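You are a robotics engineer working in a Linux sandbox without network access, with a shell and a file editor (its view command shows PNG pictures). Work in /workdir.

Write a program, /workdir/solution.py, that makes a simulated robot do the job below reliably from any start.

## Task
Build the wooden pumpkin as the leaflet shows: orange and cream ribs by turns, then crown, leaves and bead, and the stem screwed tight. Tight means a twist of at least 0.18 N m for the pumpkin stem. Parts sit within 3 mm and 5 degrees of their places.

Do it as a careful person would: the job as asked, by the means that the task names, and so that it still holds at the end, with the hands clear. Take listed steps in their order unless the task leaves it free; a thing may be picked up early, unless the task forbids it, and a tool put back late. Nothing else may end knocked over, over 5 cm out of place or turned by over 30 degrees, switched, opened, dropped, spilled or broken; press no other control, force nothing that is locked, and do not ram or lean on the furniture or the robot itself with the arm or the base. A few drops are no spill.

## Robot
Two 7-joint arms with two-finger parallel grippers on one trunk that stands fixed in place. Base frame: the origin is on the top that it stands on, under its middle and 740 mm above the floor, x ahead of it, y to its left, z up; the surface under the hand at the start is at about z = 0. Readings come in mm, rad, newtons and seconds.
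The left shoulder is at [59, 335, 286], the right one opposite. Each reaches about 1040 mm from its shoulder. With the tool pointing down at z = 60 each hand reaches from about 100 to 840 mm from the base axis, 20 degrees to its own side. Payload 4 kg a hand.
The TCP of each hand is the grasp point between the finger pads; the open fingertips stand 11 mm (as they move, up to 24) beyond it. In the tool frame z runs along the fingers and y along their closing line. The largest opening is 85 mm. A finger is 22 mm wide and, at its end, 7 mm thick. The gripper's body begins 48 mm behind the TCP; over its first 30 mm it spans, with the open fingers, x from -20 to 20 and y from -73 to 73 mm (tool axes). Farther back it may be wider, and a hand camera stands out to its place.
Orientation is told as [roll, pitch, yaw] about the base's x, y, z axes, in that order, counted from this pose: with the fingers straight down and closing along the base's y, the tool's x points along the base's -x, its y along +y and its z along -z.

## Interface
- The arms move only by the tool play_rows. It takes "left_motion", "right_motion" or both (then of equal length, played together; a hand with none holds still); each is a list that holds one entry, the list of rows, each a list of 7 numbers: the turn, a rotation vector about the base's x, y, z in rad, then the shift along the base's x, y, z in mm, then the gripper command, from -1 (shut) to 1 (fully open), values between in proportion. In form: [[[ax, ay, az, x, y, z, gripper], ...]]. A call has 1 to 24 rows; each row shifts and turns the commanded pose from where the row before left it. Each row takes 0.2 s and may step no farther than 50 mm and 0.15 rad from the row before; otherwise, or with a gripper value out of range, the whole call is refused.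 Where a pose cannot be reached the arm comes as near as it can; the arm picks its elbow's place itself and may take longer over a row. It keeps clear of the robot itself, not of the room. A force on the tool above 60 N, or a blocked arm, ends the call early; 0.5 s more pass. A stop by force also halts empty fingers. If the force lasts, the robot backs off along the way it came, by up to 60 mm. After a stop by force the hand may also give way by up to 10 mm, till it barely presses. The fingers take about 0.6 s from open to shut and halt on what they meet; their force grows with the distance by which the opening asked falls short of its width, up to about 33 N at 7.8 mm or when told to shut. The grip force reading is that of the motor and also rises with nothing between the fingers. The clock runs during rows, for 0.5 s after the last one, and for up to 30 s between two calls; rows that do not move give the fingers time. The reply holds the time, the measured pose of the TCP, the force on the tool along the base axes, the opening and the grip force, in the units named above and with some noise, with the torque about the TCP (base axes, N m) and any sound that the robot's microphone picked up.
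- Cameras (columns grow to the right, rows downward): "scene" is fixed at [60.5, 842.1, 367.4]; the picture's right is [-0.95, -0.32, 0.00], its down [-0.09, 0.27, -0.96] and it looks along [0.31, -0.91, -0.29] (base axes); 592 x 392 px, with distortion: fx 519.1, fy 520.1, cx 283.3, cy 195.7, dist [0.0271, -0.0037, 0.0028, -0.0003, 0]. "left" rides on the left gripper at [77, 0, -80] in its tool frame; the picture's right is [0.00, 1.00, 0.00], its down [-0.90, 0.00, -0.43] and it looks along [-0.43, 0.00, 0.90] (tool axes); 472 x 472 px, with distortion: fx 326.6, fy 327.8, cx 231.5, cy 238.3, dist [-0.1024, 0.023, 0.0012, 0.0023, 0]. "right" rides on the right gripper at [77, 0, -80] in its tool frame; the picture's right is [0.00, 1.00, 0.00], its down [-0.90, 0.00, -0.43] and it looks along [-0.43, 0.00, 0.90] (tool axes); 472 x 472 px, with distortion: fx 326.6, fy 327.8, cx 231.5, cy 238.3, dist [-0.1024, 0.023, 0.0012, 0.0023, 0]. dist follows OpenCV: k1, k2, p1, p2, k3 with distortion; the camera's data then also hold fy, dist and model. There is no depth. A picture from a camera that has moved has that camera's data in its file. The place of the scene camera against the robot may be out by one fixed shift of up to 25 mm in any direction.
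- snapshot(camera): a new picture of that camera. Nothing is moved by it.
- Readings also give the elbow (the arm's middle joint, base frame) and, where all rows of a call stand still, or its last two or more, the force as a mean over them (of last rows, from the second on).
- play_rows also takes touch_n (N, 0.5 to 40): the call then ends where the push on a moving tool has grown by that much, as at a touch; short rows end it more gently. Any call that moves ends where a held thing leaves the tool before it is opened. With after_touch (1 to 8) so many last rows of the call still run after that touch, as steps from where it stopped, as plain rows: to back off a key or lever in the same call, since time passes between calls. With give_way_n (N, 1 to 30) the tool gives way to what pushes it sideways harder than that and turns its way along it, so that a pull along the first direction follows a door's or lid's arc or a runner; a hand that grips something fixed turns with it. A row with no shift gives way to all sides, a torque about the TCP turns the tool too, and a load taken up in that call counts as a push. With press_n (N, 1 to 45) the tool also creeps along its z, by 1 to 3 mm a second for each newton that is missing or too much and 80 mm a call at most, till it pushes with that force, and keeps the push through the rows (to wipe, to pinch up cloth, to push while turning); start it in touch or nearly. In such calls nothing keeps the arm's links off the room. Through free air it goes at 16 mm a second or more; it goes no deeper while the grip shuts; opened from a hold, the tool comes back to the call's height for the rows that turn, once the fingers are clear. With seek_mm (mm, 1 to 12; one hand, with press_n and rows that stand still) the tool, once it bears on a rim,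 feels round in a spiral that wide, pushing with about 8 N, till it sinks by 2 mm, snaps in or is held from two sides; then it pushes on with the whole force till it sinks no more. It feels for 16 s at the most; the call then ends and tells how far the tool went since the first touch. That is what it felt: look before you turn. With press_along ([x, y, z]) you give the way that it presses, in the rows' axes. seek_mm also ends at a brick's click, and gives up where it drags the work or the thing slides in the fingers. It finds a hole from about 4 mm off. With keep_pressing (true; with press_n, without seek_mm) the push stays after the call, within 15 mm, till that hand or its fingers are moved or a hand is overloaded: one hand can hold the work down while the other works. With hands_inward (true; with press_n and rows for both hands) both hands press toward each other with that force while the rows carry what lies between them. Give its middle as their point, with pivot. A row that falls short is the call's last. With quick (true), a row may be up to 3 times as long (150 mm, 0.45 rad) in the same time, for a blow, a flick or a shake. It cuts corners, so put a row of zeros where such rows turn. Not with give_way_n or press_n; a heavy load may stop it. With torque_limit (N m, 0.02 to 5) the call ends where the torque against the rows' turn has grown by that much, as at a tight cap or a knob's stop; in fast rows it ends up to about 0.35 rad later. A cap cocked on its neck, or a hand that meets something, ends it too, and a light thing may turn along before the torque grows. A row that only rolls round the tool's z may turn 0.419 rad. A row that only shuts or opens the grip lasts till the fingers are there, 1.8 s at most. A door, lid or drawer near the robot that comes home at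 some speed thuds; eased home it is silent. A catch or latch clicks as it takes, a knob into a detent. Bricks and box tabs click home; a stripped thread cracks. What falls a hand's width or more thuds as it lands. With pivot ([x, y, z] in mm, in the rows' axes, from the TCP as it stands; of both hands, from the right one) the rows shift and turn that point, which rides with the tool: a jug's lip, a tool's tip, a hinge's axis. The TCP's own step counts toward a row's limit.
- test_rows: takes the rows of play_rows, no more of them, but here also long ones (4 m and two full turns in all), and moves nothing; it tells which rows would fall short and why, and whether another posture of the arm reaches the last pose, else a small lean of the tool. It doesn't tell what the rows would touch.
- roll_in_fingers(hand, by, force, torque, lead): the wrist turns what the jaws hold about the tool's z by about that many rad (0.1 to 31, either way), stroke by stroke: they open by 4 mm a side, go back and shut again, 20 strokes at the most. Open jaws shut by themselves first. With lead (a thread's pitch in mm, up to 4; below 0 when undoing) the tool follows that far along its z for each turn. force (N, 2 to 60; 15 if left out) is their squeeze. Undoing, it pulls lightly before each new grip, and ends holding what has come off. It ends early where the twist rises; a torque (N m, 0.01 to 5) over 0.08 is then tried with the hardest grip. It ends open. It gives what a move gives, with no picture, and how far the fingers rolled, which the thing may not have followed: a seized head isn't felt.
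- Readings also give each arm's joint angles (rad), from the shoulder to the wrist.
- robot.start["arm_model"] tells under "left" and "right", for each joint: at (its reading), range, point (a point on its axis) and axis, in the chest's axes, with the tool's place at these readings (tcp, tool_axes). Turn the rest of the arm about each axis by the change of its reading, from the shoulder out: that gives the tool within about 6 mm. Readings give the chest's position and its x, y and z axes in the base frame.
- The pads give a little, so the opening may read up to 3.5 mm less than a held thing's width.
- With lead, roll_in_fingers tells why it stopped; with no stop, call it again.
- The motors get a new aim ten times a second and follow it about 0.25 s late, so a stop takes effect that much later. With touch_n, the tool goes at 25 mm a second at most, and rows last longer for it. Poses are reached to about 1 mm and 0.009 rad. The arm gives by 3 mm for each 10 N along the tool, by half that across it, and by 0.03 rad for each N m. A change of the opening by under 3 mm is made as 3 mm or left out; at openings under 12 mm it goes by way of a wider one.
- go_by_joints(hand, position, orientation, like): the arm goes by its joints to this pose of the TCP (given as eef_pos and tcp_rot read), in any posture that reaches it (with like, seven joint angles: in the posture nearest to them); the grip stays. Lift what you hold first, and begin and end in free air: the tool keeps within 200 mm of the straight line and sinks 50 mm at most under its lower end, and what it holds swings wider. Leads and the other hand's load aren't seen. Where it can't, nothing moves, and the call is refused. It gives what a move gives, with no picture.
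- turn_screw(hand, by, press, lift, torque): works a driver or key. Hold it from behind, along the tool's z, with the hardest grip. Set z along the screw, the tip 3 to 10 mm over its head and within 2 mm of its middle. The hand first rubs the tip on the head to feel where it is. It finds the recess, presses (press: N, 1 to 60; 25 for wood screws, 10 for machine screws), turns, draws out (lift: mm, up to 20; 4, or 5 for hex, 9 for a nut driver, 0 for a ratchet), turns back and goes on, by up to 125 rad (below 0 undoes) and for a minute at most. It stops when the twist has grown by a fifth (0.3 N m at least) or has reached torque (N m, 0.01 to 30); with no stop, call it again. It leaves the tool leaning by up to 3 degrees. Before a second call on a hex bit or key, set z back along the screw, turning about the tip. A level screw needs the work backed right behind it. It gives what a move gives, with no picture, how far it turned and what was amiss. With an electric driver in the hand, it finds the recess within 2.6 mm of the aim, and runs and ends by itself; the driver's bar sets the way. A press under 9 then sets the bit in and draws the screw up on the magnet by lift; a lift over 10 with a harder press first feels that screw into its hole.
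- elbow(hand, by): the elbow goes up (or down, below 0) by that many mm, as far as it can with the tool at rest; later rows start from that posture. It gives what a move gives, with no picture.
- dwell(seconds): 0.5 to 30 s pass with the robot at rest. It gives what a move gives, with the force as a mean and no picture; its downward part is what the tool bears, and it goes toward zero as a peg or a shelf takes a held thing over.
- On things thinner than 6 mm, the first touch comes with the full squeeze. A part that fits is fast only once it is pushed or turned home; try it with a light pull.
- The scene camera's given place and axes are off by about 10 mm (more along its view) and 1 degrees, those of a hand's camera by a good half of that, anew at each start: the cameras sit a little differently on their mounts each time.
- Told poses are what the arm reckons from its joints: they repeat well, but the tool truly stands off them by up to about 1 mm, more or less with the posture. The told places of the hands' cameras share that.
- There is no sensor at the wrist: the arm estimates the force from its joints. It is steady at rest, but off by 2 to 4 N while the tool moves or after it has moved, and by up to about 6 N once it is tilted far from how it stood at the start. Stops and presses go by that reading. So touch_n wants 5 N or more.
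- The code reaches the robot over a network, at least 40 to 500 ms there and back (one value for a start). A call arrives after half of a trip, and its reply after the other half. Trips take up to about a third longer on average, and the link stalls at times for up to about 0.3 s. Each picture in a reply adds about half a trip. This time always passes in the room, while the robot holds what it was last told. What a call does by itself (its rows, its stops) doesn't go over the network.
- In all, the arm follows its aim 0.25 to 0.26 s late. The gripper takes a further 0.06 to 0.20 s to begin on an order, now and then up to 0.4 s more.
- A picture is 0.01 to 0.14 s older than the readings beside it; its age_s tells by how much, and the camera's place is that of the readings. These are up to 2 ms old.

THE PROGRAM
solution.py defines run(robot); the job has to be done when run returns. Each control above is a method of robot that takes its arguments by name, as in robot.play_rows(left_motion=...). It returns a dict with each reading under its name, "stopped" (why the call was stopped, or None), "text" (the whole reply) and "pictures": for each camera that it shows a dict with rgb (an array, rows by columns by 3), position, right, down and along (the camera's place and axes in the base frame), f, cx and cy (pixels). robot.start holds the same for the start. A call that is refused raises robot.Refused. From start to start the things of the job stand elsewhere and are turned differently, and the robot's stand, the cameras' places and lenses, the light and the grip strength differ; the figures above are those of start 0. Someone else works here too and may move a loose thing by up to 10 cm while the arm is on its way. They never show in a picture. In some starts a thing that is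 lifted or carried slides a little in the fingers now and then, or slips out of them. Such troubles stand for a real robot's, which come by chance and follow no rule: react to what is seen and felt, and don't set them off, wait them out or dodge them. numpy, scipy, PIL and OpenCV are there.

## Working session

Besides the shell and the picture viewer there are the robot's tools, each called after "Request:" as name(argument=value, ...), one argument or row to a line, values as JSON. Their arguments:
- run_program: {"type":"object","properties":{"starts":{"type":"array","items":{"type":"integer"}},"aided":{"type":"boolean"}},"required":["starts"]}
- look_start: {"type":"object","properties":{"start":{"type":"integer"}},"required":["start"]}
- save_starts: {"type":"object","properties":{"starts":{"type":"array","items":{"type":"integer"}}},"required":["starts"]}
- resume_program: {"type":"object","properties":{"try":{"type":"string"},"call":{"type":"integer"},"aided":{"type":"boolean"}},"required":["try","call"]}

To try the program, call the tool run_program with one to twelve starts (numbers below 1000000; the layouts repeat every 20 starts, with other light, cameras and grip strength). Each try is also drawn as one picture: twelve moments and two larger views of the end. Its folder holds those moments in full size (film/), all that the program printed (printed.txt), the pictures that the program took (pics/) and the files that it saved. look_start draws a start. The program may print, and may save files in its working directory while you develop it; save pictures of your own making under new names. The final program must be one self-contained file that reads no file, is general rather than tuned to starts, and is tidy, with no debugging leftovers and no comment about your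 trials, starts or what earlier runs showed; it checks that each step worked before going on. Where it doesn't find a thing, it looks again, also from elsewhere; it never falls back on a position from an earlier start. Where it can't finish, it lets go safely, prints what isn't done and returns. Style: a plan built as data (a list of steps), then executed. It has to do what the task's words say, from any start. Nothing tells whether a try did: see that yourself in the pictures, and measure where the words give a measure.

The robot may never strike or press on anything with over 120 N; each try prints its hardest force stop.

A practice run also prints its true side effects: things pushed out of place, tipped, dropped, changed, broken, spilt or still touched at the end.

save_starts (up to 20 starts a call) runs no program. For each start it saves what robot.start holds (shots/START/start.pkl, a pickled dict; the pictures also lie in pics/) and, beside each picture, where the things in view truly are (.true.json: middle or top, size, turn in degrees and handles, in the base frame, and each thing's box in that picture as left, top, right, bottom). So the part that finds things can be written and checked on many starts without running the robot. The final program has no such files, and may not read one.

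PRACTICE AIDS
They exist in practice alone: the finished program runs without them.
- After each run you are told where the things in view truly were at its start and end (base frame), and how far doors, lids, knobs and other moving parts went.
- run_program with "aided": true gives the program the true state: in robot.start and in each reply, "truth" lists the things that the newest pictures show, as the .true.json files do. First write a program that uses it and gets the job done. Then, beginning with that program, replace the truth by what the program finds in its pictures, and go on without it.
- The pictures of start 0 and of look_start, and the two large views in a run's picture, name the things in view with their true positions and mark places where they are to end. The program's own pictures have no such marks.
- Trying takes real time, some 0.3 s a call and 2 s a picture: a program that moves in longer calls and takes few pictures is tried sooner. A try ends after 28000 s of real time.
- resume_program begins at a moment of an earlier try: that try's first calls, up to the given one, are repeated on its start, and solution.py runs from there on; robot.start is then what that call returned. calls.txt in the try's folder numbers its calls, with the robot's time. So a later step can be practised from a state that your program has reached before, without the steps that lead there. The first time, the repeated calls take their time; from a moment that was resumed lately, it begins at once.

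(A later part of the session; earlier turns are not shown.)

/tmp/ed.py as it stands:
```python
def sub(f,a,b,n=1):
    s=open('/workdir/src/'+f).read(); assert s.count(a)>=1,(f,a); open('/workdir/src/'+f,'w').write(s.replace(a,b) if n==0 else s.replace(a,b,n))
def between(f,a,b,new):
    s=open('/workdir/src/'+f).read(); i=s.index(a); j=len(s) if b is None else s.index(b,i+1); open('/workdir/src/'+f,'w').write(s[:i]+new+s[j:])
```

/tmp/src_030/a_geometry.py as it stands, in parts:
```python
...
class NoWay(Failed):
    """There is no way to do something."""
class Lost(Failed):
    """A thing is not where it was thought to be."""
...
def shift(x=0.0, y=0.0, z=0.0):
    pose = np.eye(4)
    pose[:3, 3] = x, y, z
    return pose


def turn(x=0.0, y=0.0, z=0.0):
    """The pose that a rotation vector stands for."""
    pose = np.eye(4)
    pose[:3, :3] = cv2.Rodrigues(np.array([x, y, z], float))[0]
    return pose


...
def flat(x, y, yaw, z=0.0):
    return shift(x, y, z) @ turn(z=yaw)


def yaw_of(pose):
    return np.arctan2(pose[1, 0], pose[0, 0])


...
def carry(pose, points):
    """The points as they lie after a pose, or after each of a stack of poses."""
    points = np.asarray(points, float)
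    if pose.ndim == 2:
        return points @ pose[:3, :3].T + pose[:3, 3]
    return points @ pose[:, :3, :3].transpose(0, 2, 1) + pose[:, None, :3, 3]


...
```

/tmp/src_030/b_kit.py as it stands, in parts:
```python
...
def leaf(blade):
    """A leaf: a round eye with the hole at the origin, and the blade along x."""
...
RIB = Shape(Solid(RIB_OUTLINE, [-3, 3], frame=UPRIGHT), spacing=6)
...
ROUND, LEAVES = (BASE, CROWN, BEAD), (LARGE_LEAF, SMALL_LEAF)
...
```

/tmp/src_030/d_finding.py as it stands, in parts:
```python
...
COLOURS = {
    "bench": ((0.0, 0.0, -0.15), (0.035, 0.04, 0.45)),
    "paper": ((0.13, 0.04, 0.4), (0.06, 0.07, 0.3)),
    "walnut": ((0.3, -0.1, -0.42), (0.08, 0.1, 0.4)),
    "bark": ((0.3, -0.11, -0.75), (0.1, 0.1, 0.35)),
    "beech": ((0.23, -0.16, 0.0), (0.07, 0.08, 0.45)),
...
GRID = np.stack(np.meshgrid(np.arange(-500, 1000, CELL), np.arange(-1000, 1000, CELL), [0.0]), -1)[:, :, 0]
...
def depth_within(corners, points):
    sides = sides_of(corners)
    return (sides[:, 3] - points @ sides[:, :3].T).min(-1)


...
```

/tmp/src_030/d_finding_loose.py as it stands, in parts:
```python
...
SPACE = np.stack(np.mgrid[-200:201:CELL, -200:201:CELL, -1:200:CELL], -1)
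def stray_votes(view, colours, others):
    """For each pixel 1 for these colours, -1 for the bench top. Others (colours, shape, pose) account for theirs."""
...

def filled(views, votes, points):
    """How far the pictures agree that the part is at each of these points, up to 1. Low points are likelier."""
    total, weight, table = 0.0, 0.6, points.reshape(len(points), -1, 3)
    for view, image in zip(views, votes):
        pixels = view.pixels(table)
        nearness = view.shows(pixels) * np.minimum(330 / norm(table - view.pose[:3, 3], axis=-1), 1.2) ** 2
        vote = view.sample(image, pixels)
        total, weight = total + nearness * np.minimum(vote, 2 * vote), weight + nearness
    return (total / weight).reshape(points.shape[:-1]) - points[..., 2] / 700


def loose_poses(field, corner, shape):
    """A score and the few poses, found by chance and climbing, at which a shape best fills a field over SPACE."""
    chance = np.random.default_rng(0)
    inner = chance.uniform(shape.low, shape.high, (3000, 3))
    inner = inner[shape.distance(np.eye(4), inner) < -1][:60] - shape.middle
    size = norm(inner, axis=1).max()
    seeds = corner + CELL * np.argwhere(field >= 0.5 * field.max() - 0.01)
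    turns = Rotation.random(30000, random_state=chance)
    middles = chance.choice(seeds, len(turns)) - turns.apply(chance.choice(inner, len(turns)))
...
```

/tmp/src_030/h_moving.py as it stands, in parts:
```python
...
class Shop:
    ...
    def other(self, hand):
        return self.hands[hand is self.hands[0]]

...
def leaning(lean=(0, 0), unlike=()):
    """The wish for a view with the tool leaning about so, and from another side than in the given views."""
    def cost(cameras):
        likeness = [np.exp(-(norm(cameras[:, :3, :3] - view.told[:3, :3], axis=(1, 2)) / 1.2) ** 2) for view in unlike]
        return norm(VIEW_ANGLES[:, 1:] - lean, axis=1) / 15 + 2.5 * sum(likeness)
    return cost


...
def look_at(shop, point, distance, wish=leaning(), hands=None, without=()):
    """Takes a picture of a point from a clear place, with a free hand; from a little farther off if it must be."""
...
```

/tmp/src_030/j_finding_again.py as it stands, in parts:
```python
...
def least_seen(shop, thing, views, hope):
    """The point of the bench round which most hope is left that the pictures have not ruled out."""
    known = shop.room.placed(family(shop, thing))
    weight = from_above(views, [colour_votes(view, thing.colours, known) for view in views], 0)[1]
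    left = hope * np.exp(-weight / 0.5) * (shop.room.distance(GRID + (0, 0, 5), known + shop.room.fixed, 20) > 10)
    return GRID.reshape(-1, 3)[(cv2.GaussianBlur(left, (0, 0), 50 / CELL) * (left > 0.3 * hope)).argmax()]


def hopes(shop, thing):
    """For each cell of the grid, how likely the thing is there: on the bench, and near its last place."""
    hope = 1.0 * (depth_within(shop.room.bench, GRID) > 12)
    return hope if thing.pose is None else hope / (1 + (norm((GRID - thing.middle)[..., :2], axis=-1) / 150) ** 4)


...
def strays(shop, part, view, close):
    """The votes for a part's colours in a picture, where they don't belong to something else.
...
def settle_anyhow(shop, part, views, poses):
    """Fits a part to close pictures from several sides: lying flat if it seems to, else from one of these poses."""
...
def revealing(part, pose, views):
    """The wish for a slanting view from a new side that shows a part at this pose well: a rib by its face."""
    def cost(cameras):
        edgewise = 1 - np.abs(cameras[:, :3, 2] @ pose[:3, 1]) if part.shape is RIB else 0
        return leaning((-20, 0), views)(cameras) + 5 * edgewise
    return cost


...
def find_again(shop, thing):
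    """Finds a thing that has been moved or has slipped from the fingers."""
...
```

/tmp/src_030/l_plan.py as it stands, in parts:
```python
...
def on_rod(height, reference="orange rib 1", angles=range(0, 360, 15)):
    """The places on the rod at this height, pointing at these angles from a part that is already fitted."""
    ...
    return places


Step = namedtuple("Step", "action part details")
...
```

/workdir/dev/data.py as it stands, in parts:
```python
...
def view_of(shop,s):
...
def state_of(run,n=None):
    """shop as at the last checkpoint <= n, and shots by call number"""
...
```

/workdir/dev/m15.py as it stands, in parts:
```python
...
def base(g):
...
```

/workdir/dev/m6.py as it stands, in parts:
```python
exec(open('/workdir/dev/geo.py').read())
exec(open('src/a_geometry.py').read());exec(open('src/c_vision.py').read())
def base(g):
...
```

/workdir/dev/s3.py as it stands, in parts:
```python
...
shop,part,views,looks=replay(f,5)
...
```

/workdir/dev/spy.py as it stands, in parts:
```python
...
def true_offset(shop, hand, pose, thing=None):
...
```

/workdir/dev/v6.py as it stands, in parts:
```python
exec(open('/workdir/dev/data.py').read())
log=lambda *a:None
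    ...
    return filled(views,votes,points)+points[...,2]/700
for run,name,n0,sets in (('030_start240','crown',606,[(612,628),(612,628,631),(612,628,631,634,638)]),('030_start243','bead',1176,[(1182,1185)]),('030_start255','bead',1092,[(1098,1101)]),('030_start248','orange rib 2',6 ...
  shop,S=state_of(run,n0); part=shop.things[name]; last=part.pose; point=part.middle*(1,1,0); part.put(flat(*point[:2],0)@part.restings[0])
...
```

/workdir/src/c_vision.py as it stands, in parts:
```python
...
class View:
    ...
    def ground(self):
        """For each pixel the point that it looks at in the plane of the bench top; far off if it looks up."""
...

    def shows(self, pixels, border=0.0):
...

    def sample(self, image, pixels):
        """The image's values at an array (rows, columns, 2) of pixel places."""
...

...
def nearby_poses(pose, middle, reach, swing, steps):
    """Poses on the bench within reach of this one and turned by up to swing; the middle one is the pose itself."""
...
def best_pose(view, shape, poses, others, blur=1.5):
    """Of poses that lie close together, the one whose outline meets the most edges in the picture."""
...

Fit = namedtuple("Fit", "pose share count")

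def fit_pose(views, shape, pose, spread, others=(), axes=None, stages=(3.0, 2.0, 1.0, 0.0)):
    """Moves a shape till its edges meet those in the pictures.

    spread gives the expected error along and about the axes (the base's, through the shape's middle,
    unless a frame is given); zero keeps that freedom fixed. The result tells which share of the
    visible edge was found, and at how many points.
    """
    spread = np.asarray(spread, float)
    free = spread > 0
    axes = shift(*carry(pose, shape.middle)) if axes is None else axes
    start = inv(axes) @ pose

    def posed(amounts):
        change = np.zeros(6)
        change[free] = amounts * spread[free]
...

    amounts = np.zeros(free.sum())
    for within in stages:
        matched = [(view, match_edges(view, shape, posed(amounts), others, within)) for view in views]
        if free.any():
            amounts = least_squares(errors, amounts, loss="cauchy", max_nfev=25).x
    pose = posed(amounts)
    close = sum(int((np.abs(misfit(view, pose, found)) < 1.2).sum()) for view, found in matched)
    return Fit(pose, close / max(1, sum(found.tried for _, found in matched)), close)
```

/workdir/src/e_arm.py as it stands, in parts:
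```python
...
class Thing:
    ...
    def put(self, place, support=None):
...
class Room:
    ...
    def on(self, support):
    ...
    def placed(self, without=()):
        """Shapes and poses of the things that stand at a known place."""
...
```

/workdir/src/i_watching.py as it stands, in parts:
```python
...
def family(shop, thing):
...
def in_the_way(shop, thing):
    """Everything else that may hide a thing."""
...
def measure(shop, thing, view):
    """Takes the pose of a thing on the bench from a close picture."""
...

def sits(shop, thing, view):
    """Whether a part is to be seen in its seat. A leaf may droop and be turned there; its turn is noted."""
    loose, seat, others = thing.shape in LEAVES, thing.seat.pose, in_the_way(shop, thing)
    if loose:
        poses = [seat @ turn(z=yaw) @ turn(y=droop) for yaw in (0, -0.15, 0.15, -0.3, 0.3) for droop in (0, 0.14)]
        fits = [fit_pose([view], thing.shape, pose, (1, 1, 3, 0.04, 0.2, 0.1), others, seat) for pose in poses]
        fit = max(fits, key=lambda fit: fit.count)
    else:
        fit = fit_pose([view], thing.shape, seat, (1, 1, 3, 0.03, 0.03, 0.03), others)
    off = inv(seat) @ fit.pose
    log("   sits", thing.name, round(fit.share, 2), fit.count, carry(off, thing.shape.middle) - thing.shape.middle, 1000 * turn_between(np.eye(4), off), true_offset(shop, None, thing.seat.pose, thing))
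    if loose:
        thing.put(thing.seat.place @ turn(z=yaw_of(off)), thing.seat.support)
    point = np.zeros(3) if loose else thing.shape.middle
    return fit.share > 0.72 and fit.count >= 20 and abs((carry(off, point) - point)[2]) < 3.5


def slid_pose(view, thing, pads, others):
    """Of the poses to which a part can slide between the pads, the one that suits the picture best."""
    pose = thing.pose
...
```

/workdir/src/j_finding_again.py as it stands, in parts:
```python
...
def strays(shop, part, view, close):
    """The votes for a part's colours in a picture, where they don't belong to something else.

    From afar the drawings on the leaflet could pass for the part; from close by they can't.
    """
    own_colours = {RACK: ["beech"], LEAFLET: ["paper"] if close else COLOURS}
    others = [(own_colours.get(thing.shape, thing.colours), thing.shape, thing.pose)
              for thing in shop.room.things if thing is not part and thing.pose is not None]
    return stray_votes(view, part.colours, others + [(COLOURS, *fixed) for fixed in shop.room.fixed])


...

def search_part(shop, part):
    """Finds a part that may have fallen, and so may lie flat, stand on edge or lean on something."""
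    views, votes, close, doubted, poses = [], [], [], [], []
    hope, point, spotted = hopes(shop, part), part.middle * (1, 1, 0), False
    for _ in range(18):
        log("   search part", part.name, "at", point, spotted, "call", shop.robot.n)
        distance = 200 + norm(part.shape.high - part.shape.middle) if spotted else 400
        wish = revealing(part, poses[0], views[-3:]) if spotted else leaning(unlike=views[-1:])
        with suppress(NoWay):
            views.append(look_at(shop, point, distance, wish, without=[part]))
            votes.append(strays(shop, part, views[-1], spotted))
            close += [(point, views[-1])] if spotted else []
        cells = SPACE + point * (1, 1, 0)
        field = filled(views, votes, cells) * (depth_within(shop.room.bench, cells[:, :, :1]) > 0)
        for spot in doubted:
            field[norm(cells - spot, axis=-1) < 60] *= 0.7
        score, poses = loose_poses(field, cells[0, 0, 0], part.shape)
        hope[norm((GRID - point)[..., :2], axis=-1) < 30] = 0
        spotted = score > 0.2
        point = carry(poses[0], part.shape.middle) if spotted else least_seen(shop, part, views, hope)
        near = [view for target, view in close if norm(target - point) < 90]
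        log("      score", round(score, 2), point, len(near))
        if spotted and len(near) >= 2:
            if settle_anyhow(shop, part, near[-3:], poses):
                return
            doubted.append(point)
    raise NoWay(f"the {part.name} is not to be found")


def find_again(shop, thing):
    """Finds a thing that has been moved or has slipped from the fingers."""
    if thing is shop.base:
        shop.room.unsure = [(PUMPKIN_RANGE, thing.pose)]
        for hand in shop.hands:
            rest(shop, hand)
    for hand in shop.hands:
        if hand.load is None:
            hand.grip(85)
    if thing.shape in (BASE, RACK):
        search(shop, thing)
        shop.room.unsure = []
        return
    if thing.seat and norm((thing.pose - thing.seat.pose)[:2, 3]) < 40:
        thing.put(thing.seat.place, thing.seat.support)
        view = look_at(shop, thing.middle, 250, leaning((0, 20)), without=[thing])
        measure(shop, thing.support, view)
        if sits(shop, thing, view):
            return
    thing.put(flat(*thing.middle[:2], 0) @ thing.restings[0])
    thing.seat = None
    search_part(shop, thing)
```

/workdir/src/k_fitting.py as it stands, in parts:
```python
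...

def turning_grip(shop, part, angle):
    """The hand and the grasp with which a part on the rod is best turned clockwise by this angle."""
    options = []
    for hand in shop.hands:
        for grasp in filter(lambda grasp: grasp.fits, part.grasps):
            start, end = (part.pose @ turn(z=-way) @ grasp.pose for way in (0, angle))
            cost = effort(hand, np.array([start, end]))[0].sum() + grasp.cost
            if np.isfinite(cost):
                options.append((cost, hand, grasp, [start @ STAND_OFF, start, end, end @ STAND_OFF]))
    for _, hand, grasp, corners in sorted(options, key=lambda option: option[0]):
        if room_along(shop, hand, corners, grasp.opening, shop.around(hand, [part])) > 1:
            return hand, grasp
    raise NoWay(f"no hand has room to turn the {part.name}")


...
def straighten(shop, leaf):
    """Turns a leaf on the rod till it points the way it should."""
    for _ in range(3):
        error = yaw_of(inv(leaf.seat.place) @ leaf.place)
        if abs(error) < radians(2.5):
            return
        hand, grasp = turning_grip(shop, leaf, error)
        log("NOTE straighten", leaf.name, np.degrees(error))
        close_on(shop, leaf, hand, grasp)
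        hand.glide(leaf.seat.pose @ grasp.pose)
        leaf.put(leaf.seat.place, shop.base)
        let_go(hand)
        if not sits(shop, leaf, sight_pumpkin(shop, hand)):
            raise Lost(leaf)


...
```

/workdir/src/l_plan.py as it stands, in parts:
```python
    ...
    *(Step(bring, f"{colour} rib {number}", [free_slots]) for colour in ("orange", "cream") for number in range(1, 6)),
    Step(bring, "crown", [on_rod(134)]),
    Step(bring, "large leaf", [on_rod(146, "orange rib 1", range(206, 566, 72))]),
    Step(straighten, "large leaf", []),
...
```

```bash
cd /workdir && sed -n 1,84p src/g_hand.py | head -130; sed -n 84,120p src/g_hand.py; grep -n "class Thing" -A45 src/*.py | head -70; cat dev/ed.py; grep -n "class Lost" -B12 -A8 src/*.py
```

```text
# ------------------------------------------------------------------ driving one hand

GIVE = 0.3  # how far the arm yields to each newton


class Hand:
    """One arm with its gripper and its camera. The aim is the pose that the arm was last told to take."""

    def __init__(self, robot, side):
        self.robot, self.side = robot, side
        self.arm = Arm(robot.start["arm_model"][side], shift(*robot.start["chest position"]))
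        self.outward = np.sign(self.arm.shoulder[1])
        self.load = self.grasp = None
        self.note(robot.start)
        self.aim, self.opening = self.pose, self.width
        self.camera = inv(self.pose) @ View(robot.start["pictures"][side], self).told
        self.mounting, self.calibrated = np.eye(4), False
        self.tint = self.rest = self.spare_rest = None

    def note(self, reply):
        """Takes in the readings of a reply, and notices a load that is gone. Tells why the call stopped, if it did."""
        reading = {key.partition("_")[2]: value for key, value in reply.items() if key.startswith(self.side)}
        self.pose = shift(*reading["eef_pos"])
        self.pose[:3, :3] = Rotation.from_euler("xyz", reading["tcp_rot"]).as_matrix() @ DOWN[:3, :3]
        self.width, self.joints, self.elbow = reading["width"], reading["joint angles"], np.array(reading["elbow"])
        stopped = reply.get("stopped")
        if self.load and not self.opening and (self.width < self.grasp.width / 2 or "left the tool" in str(stopped)):
            thing, self.load, self.aim = self.load, None, self.pose
            thing.put(thing.pose)
            raise Lost(thing)
        return stopped

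    @property
    def posture(self):
        return self.arm.inverse(self.pose[None])[0][0]

    def rows(self, poses):
        command = float(np.clip(self.opening / 42.5 - 1, -1, 1))
        return [[*turn_between(start, end).tolist(), *(end - start)[:3, 3].tolist(), command]
                for start, end in zip([self.aim, *poses], poses)]

    def play(self, poses, **options):
        """Goes through these poses, one a row. Tells why it stopped early, if it did."""
        for first in range(0, len(poses), 24):
            some = poses[first:first + 24]
            stopped = self.note(self.robot.play_rows(**{self.side + "_motion": [self.rows(some)]}, **options))
            if stopped:
                line = pose_line([self.aim, *some], 0.2)
                nearest = min(line, key=lambda pose: apart(pose, self.pose))
                self.aim = nearest if apart(nearest, self.pose) < 3 else self.pose
                return stopped
            short = apart(some[-1], self.pose)
            self.aim = some[-1] if short < 8 else self.pose
            if short > 20:
                break
        return None

    def move(self, *corners, step=20.0, **options):
        return self.play(pose_line([self.aim, *corners], step)[1:], **options)

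    def glide(self, *corners, **options):
        """A move that is meant to meet nothing."""
        if stopped := self.move(*corners, **options):
            raise Failed(stopped)

    def press(self, poses, force, **options):
        """Goes through these poses while it pushes down, and takes the push off again."""
        stopped = self.play(poses, press_n=force, press_along=[0, 0, -1], **options)
        self.aim = self.pose if stopped else shift(z=-GIVE * force) @ self.pose
        self.play([self.pose])

    def grip(self, opening):
        self.opening = opening
        self.play([self.aim])

    def follow(self, way):
        """Goes along straight lines in joint space through these postures."""
        poses = []
        for start, end in zip(way, way[1:]):
            line = self.arm.forward(joint_line(start, end, 0.008))[0]
            rows = np.cumsum([0] + [max(norm((b - a)[:3, 3]) / 40, norm(turn_between(a, b)) / 0.125)
                                    for a, b in zip(line, line[1:])])
                                    for a, b in zip(line, line[1:])])
            marks = np.linspace(0, rows[-1], 2 + int(rows[-1]))
            poses += [line[np.abs(rows - mark).argmin()] for mark in marks]
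        return self.play(poses)

    @property
    def twisted(self):
        """Whether the arm has strayed from the kind of posture that the plans reckon with."""
        return abs(self.joints[2]) > 1.4 or norm(self.arm.forward(self.posture[None])[1][0] - self.elbow) > 170

    def swing_to(self, pose):
        """Goes to a pose high in free air by the joints, ending with the elbow up; or stays, if there is no way."""
        angles = Rotation.from_matrix(pose[:3, :3] @ DOWN[:3, :3]).as_euler("xyz")
        like = self.arm.inverse(pose[None])[0][0] * self.arm.signs
        with suppress(self.robot.Refused):
            self.note(self.robot.go_by_joints(hand=self.side, position=pose[:3, 3].tolist(),
                                              orientation=angles.tolist(), like=like.tolist()))
            self.aim = pose if apart(pose, self.pose) < 5 else self.pose

    def raise_elbow(self):
        self.note(self.robot.elbow(hand=self.side, by=200))
        self.aim = self.pose

    def wait(self, seconds=0.5):
        self.note(self.robot.dwell(seconds=seconds))

    def look(self):
        self.wait()
        if apart(self.aim, self.pose) > 2.5:
            self.aim = self.pose
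        return View(self.robot.snapshot(camera=self.side)["pictures"][self.side], self)
src/e_arm.py:67:class Thing:
src/e_arm.py-68-    """Something on the bench. Its place is its pose on its support: the bench (None), a thing or a hand."""
src/e_arm.py-69-
src/e_arm.py-70-    def __init__(self, name, shape, colours, grasps=(), restings=(np.eye(4),)):
src/e_arm.py-71-        self.name, self.shape, self.colours, self.grasps, self.restings = name, shape, colours, grasps, restings
src/e_arm.py-72-        self.place = self.support = self.seat = None
src/e_arm.py-73-        self.misses, self.missed, self.checked = 0, [], False
src/e_arm.py-74-
src/e_arm.py-75-    def put(self, place, support=None):
src/e_arm.py-76-        self.place, self.support = place, support
src/e_arm.py-77-
src/e_arm.py-78-    @property
src/e_arm.py-79-    def pose(self):
src/e_arm.py-80-        if self.place is None or self.support is None:
src/e_arm.py-81-            return self.place
src/e_arm.py-82-        return None if self.support.pose is None else self.support.pose @ self.place
src/e_arm.py-83-
src/e_arm.py-84-    @property
src/e_arm.py-85-    def middle(self):
src/e_arm.py-86-        return carry(self.pose, self.shape.middle)
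src/e_arm.py-87-
src/e_arm.py-88-
src/e_arm.py-89-class Room:
src/e_arm.py-90-    """What the arms must keep clear of."""
src/e_arm.py-91-
src/e_arm.py-92-    def __init__(self, arms, things):
src/e_arm.py-93-        self.things = things
src/e_arm.py-94-        self.fixed = [(TRUNK, np.eye(4))] + [(Shape(Solid(circle(49, 16), [0, arm.shoulder[2] + 50])),
src/e_arm.py-95-                                              shift(*arm.shoulder[:2])) for arm in arms]
src/e_arm.py-96-        self.bench, self.wall, self.unsure = None, None, []
src/e_arm.py-97-
src/e_arm.py-98-    def on(self, support):
src/e_arm.py-99-        return [thing for thing in self.things if thing.support is support]
src/e_arm.py-100-
src/e_arm.py-101-    def placed(self, without=()):
src/e_arm.py-102-        """Shapes and poses of the things that stand at a known place."""
src/e_arm.py-103-        return [(thing.shape, thing.pose) for thing in self.things if thing.pose is not None
src/e_arm.py-104-                and thing not in without and (thing.support is None or thing.support in self.things)]
src/e_arm.py-105-
src/e_arm.py-106-    def whole(self, thing):
src/e_arm.py-107-        """The shape of a thing together with all that sits on it."""
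src/e_arm.py-108-        if not self.on(thing):
src/e_arm.py-109-            return thing.shape
src/e_arm.py-110-        return Shape(*thing.shape.solids,
src/e_arm.py-111-                     *(solid.moved(part.place) for part in self.on(thing) for solid in part.shape.solids))
src/e_arm.py-112-
def sub(f,a,b,n=1):
    s=open('/workdir/src/'+f).read(); assert s.count(a)>=1,(f,a); open('/workdir/src/'+f,'w').write(s.replace(a,b) if n==0 else s.replace(a,b,n))
def between(f,a,b,new):
    s=open('/workdir/src/'+f).read(); i=s.index(a); j=len(s) if b is None else s.index(b,i+1); open('/workdir/src/'+f,'w').write(s[:i]+new+s[j:])
src/a_geometry.py-18-from scipy.sparse.csgraph import dijkstra
src/a_geometry.py-19-from scipy.spatial.transform import Rotation
src/a_geometry.py-20-
src/a_geometry.py-21-
src/a_geometry.py-22-class Failed(Exception):
src/a_geometry.py-23-    """Something that was tried did not work."""
src/a_geometry.py-24-
src/a_geometry.py-25-
src/a_geometry.py-26-class NoWay(Failed):
src/a_geometry.py-27-    """There is no way to do something."""
src/a_geometry.py-28-
src/a_geometry.py-29-
src/a_geometry.py:30:class Lost(Failed):
src/a_geometry.py-31-    """A thing is not where it was thought to be."""
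src/a_geometry.py-32-
src/a_geometry.py-33-    def __init__(self, thing):
src/a_geometry.py-34-        super().__init__(f"the {thing.name} is not where it was")
src/a_geometry.py-35-        self.thing = thing
src/a_geometry.py-36-
src/a_geometry.py-37-
src/a_geometry.py-38-# ------------------------------------------------------------------ geometry
```

```bash
cd /workdir && cat > dev/v7.py <<'EOF'
exec(open('/workdir/dev/data.py').read())
log=lambda *a:None
def perches(shop, part, point):
    tops = np.vstack([carry(pose, shape.points) for shape, pose in shop.room.placed([part])])
    tops = tops[norm((tops - point)[:, :2], axis=1) < 130]
    tops = tops[np.argsort(-tops[:, 2])]
    return [shift(*top) for top in tops[np.unique(np.round(tops[:, :2] / 22), axis=0, return_index=True)[1]]]
for run,name,n0,sets in (('030_start240','crown',606,[(612,628),(612,628,631)]),('030_start243','bead',1176,[(1182,1185),(1182,1185,1188)]),('030_start255','bead',1092,[(1098,1101),(1098,1101,1104)])):
  shop,S=state_of(run,n0); part=shop.things[name]; last=part.pose; point=part.middle*(1,1,0); print('last',part.middle, sorted(k for k in S if k>n0))
  part.put(flat(*point[:2],0)@part.restings[0])
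  for ns in sets:
    ns=[min(S,key=lambda k:abs(k-n)) for n in ns]
    views=[view_of(shop,S[n]) for n in ns]; others=in_the_way(shop,part)
    t=time.time(); res=[]
    for start in perches(shop,part,point):
        for v in views[:2]:
            p=best_pose(v,part.shape,nearby_poses(start,part.shape.middle,16,0,8),others)
            f=fit_pose(views,part.shape,p,(4,4,4,.1,.1,0),others,stages=(4,2,0)); res.append(f)
    res.sort(key=lambda f:-f.share*min(f.count/40,1))
    print(run[-3:],ns,len(res),round(time.time()-t,1))
    for f in res[:4]: print('    ',round(f.share,2),f.count,carry(f.pose,part.shape.middle),true_offset(shop,None,f.pose,part),flush=True)
EOF
export OMP_NUM_THREADS=1; timeout 550 python dev/v7.py
```

```text
last [249.65 -19.26 219.9 ] [612, 615, 619, 623, 628, 631, 634, 638, 641, 644, 647, 650, 655, 659, 664, 667, 672, 676, 680, 683, 687, 693, 699, 702, 705, 709, 715, 719, 723, 726, 730, 734, 739, 742, 745, 748, 752, 757, 762, 765, 771, 774, 777, 780, 784, 788, 793, 796, 799, 802, 806, 811, 815, 818, 821, 824, 828, 833]
240 [612, 628] 126 11.0
     0.95 175 [283.43  -2.31 146.52] TRUE [-0.43  0.31 -0.52] tilt 11 (mine 10.6) yaw 135.0 (mine -0.3)
     0.95 175 [283.44  -2.31 146.52] TRUE [-0.44  0.31 -0.52] tilt 11 (mine 10.6) yaw 135.0 (mine -0.3)
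     0.95 174 [283.49  -2.29 146.44] TRUE [-0.49  0.29 -0.44] tilt 11 (mine 10.7) yaw 135.0 (mine -0.3)
     0.95 174 [283.47  -2.3  146.47] TRUE [-0.47  0.3  -0.47] tilt 11 (mine 10.7) yaw 135.0 (mine -0.3)
240 [612, 628, 631] 126 11.6
     0.94 249 [283.35  -2.32 146.7 ] TRUE [-0.35  0.32 -0.7 ] tilt 11 (mine 10.7) yaw 135.0 (mine -0.4)
     0.94 249 [283.35  -2.32 146.7 ] TRUE [-0.35  0.32 -0.7 ] tilt 11 (mine 10.7) yaw 135.0 (mine -0.4)
     0.94 249 [283.35  -2.32 146.7 ] TRUE [-0.35  0.32 -0.7 ] tilt 11 (mine 10.7) yaw 135.0 (mine -0.4)
     0.94 249 [283.35  -2.32 146.7 ] TRUE [-0.35  0.32 -0.7 ] tilt 11 (mine 10.7) yaw 135.0 (mine -0.4)
last [ 351.31 -242.41  250.21] [1182, 1185, 1188, 1191, 1195, 1199, 1203, 1206, 1209, 1212, 1216, 1219, 1223, 1226, 1230, 1234, 1238, 1241, 1246, 1249, 1252, 1255, 1259, 1262, 1265, 1268, 1271, 1277, 1280, 1283, 1287, 1290, 1295, 1298, 1302, 1305, 1310, 1313, 1317, 1320, 1324, 1328, 1331, 1335, 1338, 1341, 1344, 1347, 1351, 1354, 1357, 1360, 1364, 1367, 1372, 1375, 1380, 1384, 1388, 1392, 1397, 1402, 1406, 1409, 1412, 1416, 1419, 1422, 1425, 1428, 1431, 1434]
243 [1182, 1185] 68 4.6
     0.59 40 [ 355.06 -285.69   10.17] TRUE [ 0.94 -1.31 10.83] tilt 0 (mine 4.2) yaw -99.0 (mine 0.0)
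     0.7 33 [ 363.16 -294.81    7.15] TRUE [-7.16  7.81 13.85] tilt 0 (mine 0.0) yaw -99.0 (mine 0.0)
     0.75 30 [ 385.28 -286.24    6.52] TRUE [-29.28  -0.76  14.48] tilt 0 (mine 6.4) yaw -99.0 (mine 0.0)
     0.59 34 [ 301.12 -285.82    6.32] TRUE [54.88 -1.18 14.68] tilt 0 (mine 9.5) yaw -99.0 (mine -0.3)
243 [1182, 1185, 1188] 68 6.1
     0.75 30 [ 385.29 -286.23    6.49] TRUE [-29.29  -0.77  14.51] tilt 0 (mine 6.6) yaw -99.0 (mine 0.0)
     0.53 41 [ 355.08 -286.73    8.15] TRUE [ 0.92 -0.27 12.85] tilt 0 (mine 11.8) yaw -99.0 (mine 0.6)
     0.42 67 [ 371.65 -278.51   18.5 ] TRUE [-15.65  -8.49   2.5 ] tilt 0 (mine 2.6) yaw -99.0 (mine 0.0)
     0.42 67 [ 371.54 -278.53   18.66] TRUE [-15.54  -8.47   2.34] tilt 0 (mine 3.1) yaw -99.0 (mine 0.0)
last [ 543.2  -402.06  223.2 ] [1098, 1101, 1104, 1107, 1110, 1114, 1117, 1121, 1124, 1128, 1131, 1134, 1137, 1141, 1144, 1147, 1150, 1153, 1158, 1161, 1164, 1167, 1170, 1173, 1176, 1179, 1182, 1185, 1188, 1192, 1196, 1200, 1203, 1206, 1209, 1213, 1218, 1221, 1224, 1227, 1230, 1233, 1236, 1239, 1242, 1245, 1249, 1252, 1255, 1258, 1262, 1265, 1268, 1271, 1276, 1279, 1282, 1285, 1288, 1291, 1294, 1297, 1301, 1304, 1307, 1310, 1314, 1318, 1321, 1324, 1328, 1331]
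255 [1098, 1101] 164 10.8
     0.91 120 [ 592.16 -426.51  117.18] TRUE [-1.16  0.51 -0.18] tilt 0 (mine 1.1) yaw 102.0 (mine 0.0)
     0.91 120 [ 592.16 -426.51  117.18] TRUE [-1.16  0.51 -0.18] tilt 0 (mine 1.1) yaw 102.0 (mine 0.0)
     0.89 118 [ 592.15 -426.51  117.17] TRUE [-1.15  0.51 -0.17] tilt 0 (mine 1.1) yaw 102.0 (mine 0.0)
     0.89 118 [ 592.15 -426.51  117.17] TRUE [-1.15  0.51 -0.17] tilt 0 (mine 1.1) yaw 102.0 (mine 0.0)
255 [1098, 1101, 1104] 164 13.7
     0.91 120 [ 592.16 -426.51  117.18] TRUE [-1.16  0.51 -0.18] tilt 0 (mine 1.1) yaw 102.0 (mine 0.0)
     0.91 120 [ 592.16 -426.51  117.18] TRUE [-1.16  0.51 -0.18] tilt 0 (mine 1.1) yaw 102.0 (mine 0.0)
     0.89 118 [ 592.15 -426.51  117.17] TRUE [-1.15  0.51 -0.17] tilt 0 (mine 1.1) yaw 102.0 (mine 0.0)
     0.89 118 [ 592.15 -426.51  117.17] TRUE [-1.15  0.51 -0.17] tilt 0 (mine 1.1) yaw 102.0 (mine 0.0)
```

```bash
cd /workdir && cat dev/pics.py | head -30; python dev/pics.py 030_start243 /tmp/p.png 4 1 1182 1185 1188 1191; sed -n '/^class Shape/,/^def block/p' src/a_geometry.py
```

```text
# python dev/pics.py RUN out cols scale n1 n2 ... : the program's pictures by call number
import sys,pickle,cv2,numpy as np
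run,out,cols,sc=sys.argv[1],sys.argv[2],int(sys.argv[3]),float(sys.argv[4])
S={s['n']:s for s in pickle.load(open(f'/workdir/runs/{run}/shots.pkl','rb'))}
ns=[]
for a in sys.argv[5:]:
    if '-' in a: lo,hi=map(int,a.split('-')); ns+=[n for n in S if lo<=n<=hi]
    else: ns.append(min(S,key=lambda n:abs(n-int(a))))
ims=[]
for n in ns:
    im=cv2.resize(np.uint8(S[n]['pic']['rgb'])[...,::-1],None,fx=sc,fy=sc,interpolation=cv2.INTER_CUBIC); cv2.putText(im,f"{n} {S[n]['cam']}",(4,16),0,.55,(0,255,255),2); ims.append(im)
while len(ims)%cols: ims.append(ims[0]*0)
cv2.imwrite(out,np.vstack([np.hstack(ims[i:i+cols]) for i in range(0,len(ims),cols)])); print(ns)
[1182, 1185, 1188, 1191]
class Shape:
    """A rigid thing made of solids, with a thinned-out set of points on it for clearance checks."""

    def __init__(self, *solids, spacing=8.0):
        self.solids = solids
        self.edges = join_edges([solid.edges() for solid in solids])
        outer = self.edges.point[~self.edges.rim]
        self.points = outer[np.unique(np.round(outer / spacing), axis=0, return_index=True)[1]]
        self.low, self.high = outer.min(0), outer.max(0)
        self.middle = (self.low + self.high) / 2

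    def distance(self, pose, points, within=60.0):
        """Distance of the points from the thing at this pose, exact up to the given size."""
        local = carry(inv(pose), points)
        result = norm(np.maximum(0, np.maximum(self.low - local, local - self.high)), axis=-1)
        near = result < within
        if near.any():
            result[near] = np.min([solid.distance(carry(solid.inverse, local[near])) for solid in self.solids], 0)
        return result

    def hides(self, pose, points, eye, margin):
        hidden = np.zeros(len(points), bool)
        for solid in self.solids:
            into = solid.inverse @ inv(pose)
            hidden |= solid.blocks(carry(into, points), carry(into, eye), margin)
        return hidden
```

View /tmp/p.png

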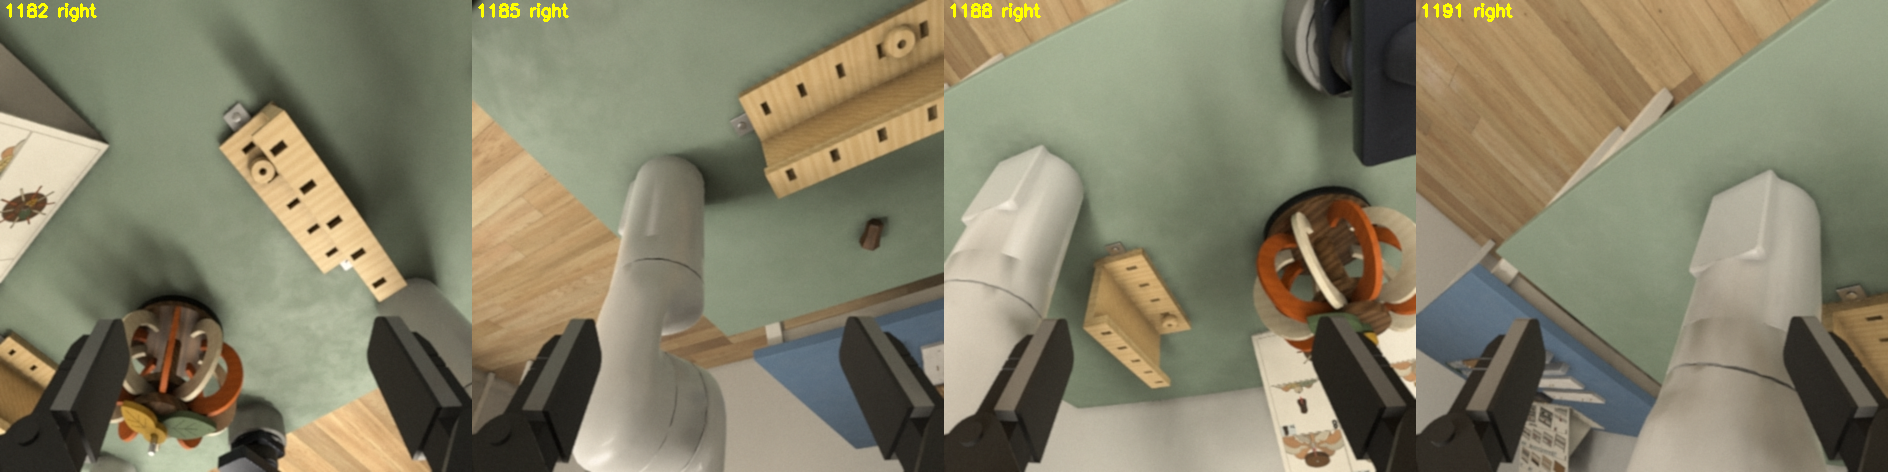

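```bash
cd /workdir && cp -r src /tmp/src_pre031 && cat > /tmp/e1.py <<'EOF'
exec(open('/workdir/dev/ed.py').read())
between('d_finding_loose.py','def filled(','def loose_poses(','''def filled(views, votes, points):
    """How far the pictures agree that the part is at each of these points, up to 1."""
    table = points.reshape(len(points), -1, 3)
    total, weight = np.zeros(table.shape[:-1]), 0.6
    for view, image in zip(views, votes):
        pixels = view.pixels(table)
        nearness = view.shows(pixels) * np.minimum(330 / norm(table - view.pose[:3, 3], axis=-1), 1.2) ** 2
        vote = view.sample(image, pixels)
        total, weight = total + nearness * np.minimum(vote, 2 * vote), weight + nearness
    return (total / weight).reshape(points.shape[:-1])


''')
sub('j_finding_again.py','''    return stray_votes(view, part.colours, others + [(COLOURS, *fixed) for fixed in shop.room.fixed])
''','''    votes = stray_votes(view, part.colours, others + [(COLOURS, *fixed) for fixed in shop.room.fixed])
    return votes * (depth_within(shop.room.bench, view.ground()) > 0)


def coloured_poses(shop, part, views, votes, point, doubted):
    """A score and the poses round a point at which the votes put a part. It is likelier close to something solid."""
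    cells = SPACE + point * (1, 1, 0)
    gap = np.abs(np.minimum(cells[..., 2], shop.room.distance(cells, shop.room.placed([part]), 12)))
    field = (filled(views, votes, cells) - gap / 700) * (depth_within(shop.room.bench, cells[:, :, :1]) > 0)
    for spot in doubted:
        field[norm(cells - spot, axis=-1) < 60] *= 0.7
    return loose_poses(field, cells[0, 0, 0], part.shape)
''')
between('j_finding_again.py','def search_part(','def find_again(','''def two_looks(shop, part, point, distance, lean):
    """Pictures of a point from two sides, as far as they can be had."""
    views = []
    for _ in range(2):
        with suppress(NoWay):
            views.append(look_at(shop, point, distance, leaning(lean, views), without=[part]))
    return views


def found_perched(shop, part, views):
    """Looks for a round part on top of things near its last place. It goes by edges, as their wood may be alike."""
    cells, others, fits = SPACE[15:-15, 15:-15] + part.middle * (1, 1, 0), in_the_way(shop, part), []
    heights = ((shop.room.distance(cells, shop.room.placed([part]), 4) < 2) * cells[..., 2]).max(-1)
    tops = np.dstack([cells[:, :, 0, :2], cv2.dilate(heights, np.ones((5, 5)))])[::5, ::5]
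    for top, view in itertools.product(tops[tops[..., 2] > 0], views):
        pose = best_pose(view, part.shape, nearby_poses(shift(*top), part.shape.middle, 16, 0, 8), others)
        fits.append(fit_pose(views, part.shape, pose, (4, 4, 4, 0.1, 0.1, 0), others, stages=(4, 2, 0)))
    fit = max((fit for fit in fits if fit.share > 0.75 and fit.count >= 50), key=lambda fit: fit.count, default=None)
    log("   perched", part.name, len(fits), fit and (round(fit.share, 2), fit.count, true_offset(shop, None, fit.pose, part)))
    close = fit and two_looks(shop, part, carry(fit.pose, part.shape.middle), 220, (-20, 0))
    return close and settle_anyhow(shop, part, close, [fit.pose])


def search_part(shop, part, views, last):
    """Finds a part that has left its last pose, and so may lie flat, stand on edge or lean on something."""
    votes, close, doubted = [strays(shop, part, view, False) for view in views], [], []
    hope, point = hopes(shop, part), part.middle
    for _ in range(18):
        hope[norm((GRID - point)[..., :2], axis=-1) < 30] = 0
        score, poses = coloured_poses(shop, part, views, votes, point, doubted)
        spotted = score > 0.2
        point = carry(poses[0], part.shape.middle) if spotted else least_seen(shop, part, views, hope)
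        near = [view for target, view in close if norm(target - point) < 90]
        log("   search part", part.name, round(score, 2), point, len(near), "call", shop.robot.n)
        if spotted and len(near) >= 2:
            hints = [last, shift(z=7) @ last] * int(norm(carry(last, part.shape.middle) - point) < 90)
            if settle_anyhow(shop, part, near[-3:], poses + hints):
                return
            doubted.append(point)
        distance = 200 + norm(part.shape.high - part.shape.middle) if spotted else 400
        wish = revealing(part, poses[0], views[-3:]) if spotted else leaning(unlike=views[-1:])
        try:
            views.append(look_at(shop, point, distance, wish, without=[part]))
            votes.append(strays(shop, part, views[-1], spotted))
            close += [(point, views[-1])] if spotted else []
        except NoWay:
            doubted.append(point)
    raise NoWay(f"the {part.name} is not to be found")


''')
between('j_finding_again.py','''    thing.put(flat(*thing.middle[:2], 0) @ thing.restings[0])''',None,'''    last, fell = thing.pose, thing.middle[2] > 30 and not thing.doubted
    thing.put(flat(*thing.middle[:2], 0) @ thing.restings[0])
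    thing.seat, thing.doubted = None, False
    for part in shop.room.on(shop.base):
        part.doubted |= fell
    views = two_looks(shop, thing, thing.middle, 400, (0, 0))
    if not (thing.shape in ROUND and found_perched(shop, thing, views)):
        search_part(shop, thing, views, last)
''')
sub('e_arm.py','self.misses, self.missed, self.checked = 0, [], False','self.misses, self.missed, self.doubted = 0, [], False')
sub('e_arm.py','''    """Something on the bench. Its place is its pose on its support: the bench (None), a thing or a hand."""
''','''    """Something on the bench. Its place is its pose on its support: the bench (None), a thing or a hand.

    It keeps the grasps that have missed it, and is doubted in its seat when something may have fallen on it.
    """
''')
sub('c_vision.py','Fit = namedtuple("Fit", "pose share count")','Fit = namedtuple("Fit", "pose share count tried")')
sub('c_vision.py','''    visible edge was found, and at how many points.
''','''    visible edge was found: at how many points of how many.
''')
sub('c_vision.py','''    return Fit(pose, close / max(1, sum(found.tried for _, found in matched)), close)
''','''    tried = sum(found.tried for _, found in matched)
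    return Fit(pose, close / max(1, tried), close, tried)
''')
sub('i_watching.py','''    if loose:
        thing.put(thing.seat.place @ turn(z=yaw_of(off)), thing.seat.support)
    point = np.zeros(3) if loose else thing.shape.middle
    return fit.share > 0.72 and fit.count >= 20 and abs((carry(off, point) - point)[2]) < 3.5
''','''    point = np.zeros(3) if loose else thing.shape.middle
    seated = fit.share > 0.72 and fit.count >= 20 and abs((carry(off, point) - point)[2]) < 3.5
    if seated and loose:
        thing.put(thing.seat.place @ turn(z=yaw_of(off)), thing.seat.support)
    return seated
''')
sub('k_fitting.py','''def turning_grip(shop, part, angle):
    """The hand and the grasp with which a part on the rod is best turned clockwise by this angle."""
    options = []
    for hand in shop.hands:
        for grasp in filter(lambda grasp: grasp.fits, part.grasps):
''','''def check_ribs(shop, crown):
    """After a fall, makes sure that no rib has been knocked out of its slots before the crown covers them."""
    ribs = [part for part in shop.room.on(shop.base) if part.doubted and crown.support is not shop.base]
    views, (found, tried) = [], np.zeros((2, len(ribs)))
    while len(views) < 6 and (tried < 120).any():
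        middle, pumpkin = carry(shop.base.pose, (0, 0, 90)), family(shop, shop.base)
        views.append(look_at(shop, middle, 260, leaning((-20, 0), views), without=pumpkin))
        measure(shop, shop.base, views[-1])
        for k, rib in enumerate(ribs):
            fit = fit_pose(views[-1:], RIB, rib.pose, SEAT_PLAY, in_the_way(shop, rib))
            found[k] += fit.count * (abs(carry(fit.pose, RIB.middle)[2] - rib.middle[2]) < 3.5)
            tried[k] += fit.tried
        log("   check ribs", [f"{r.name[0]}{r.name[-1]} {a:.0f}/{b:.0f}" for r, a, b in zip(ribs, found, tried)], "call", shop.robot.n)
    for rib, doubted in zip(ribs, tried - found > np.maximum(0.3 * tried, 15)):
        rib.doubted = doubted
    for rib in ribs:
        if rib.doubted:
            rib.seat = None
            raise Lost(rib)


def turning_grip(shop, part, angle):
    """The hand and the grasp with which a part on the rod is best turned clockwise by this angle.

    A leaf whose eye lies under another part is taken by its blade.
    """
    options, on_top = [], part is max(shop.room.on(shop.base), key=lambda other: other.place[2, 3])
    for hand in shop.hands:
        for grasp in filter(lambda grasp: grasp.fits == on_top, part.grasps):
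''')
sub('k_fitting.py','''    """Turns a leaf on the rod till it points the way it should."""
''','''    """Turns a leaf on the rod till it points the way it should. After a fall it is first looked at again."""
    if leaf.doubted:
        view = look_at(shop, leaf.middle, 200, leaning((20, 0)), without=family(shop, shop.base))
        measure(shop, shop.base, view)
        sits(shop, leaf, view)
        leaf.doubted = False
''')
sub('i_watching.py','''fit = fit_pose([view], thing.shape, seat, (1, 1, 3, 0.03, 0.03, 0.03), others)''','''fit = fit_pose([view], thing.shape, seat, SEAT_PLAY, others)''')
sub('i_watching.py','''def sits(shop, thing, view):''','''SEAT_PLAY = (1, 1, 3, 0.03, 0.03, 0.03)


def sits(shop, thing, view):''')
sub('l_plan.py','''    Step(bring, "crown", [on_rod(134)]),
''','''    Step(check_ribs, "crown", []),
    Step(bring, "crown", [on_rod(134)]),
''')
EOF
python /tmp/e1.py && grep -n "Fit(" src/*.py && cat dev/x2.py dev/short.py dev/state.py dev/build.sh dev/final.sh; cat dev/r11.py | head -60
```

```text
src/c_vision.py:177:    return Fit(pose, close / max(1, tried), close, tried)

def build(shop):
    h = shop.hands[0]; R = shop.robot
    def show(tag, r=None):
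        print(tag, R.n, R.last['time'], h.pose[:3, 3], np.array(h.joints), h.elbow, shop.hands[1].pose[:3, 3])
    show('start')
    try: travel(shop, shop.hands[1], shop.hands[1].aim)
    except Failed as e: print(e)
    show('rest')
stand_clear = lambda shop: None


PLAN = [Step(bring, n, [free_slots]) for n in ("orange rib 1", "cream rib 1", "orange rib 2", "cream rib 2", "orange rib 3", "cream rib 3")]
import pickle,sys,numpy as np
def plain(o):
    if isinstance(o,dict): return {k:plain(v) for k,v in o.items()}
    if isinstance(o,(list,tuple)): return [plain(v) for v in o]
    if isinstance(o,(np.ndarray,np.generic)): return o.tolist()
    return o
st=pickle.load(open(f'/workdir/runs/{sys.argv[1]}/states.pkl','rb'))[int(sys.argv[2])]
open('/workdir/dev/_state.py','w').write(f'\nSTATE_N={sys.argv[2]}\nSTATE={plain(st)!r}\n')
cd /workdir; cat src/*.py "$@" > solution.py
cd /workdir; cat src/*.py | grep -Ev '^ *(log|checkpoint)\(' > ${1:-solution.py}; python -m py_compile ${1:-solution.py} && awk 'length($0)>120{print "LONG",NR}' ${1:-solution.py}
exec(open('/workdir/dev/render.py').read())
def grounded(shape,P): return shift(z=-carry(P,shape.edges.point)[:,2].min())@shift(*-carry(P,shape.middle)[:2])@P
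shop=seeing_shop(int(sys.argv[1]),9); t=shop.things['cream rib 5']; t.put(flat(450,-250,1)@grounded(RIB,turn(y=radians(86))))
b=shop.things['bead']; b.put(flat(*b.middle[:2],1)@grounded(BEAD,turn(x=np.pi/2)))
_bt=base_turned; cnt=[0]
def base_turned(shop,hand): cnt[0]+=1; _bt(shop,hand); return cnt[0]>5
try:
    for k in range(9,len(PLAN)): persist(shop,partial(carry_out,shop,PLAN[:k+1]),3)
except Failed as e: print('FAILED',e)
stand_clear(shop)
print('\n'.join(l[:130] for l in LOG if not 'measure' in l))
```

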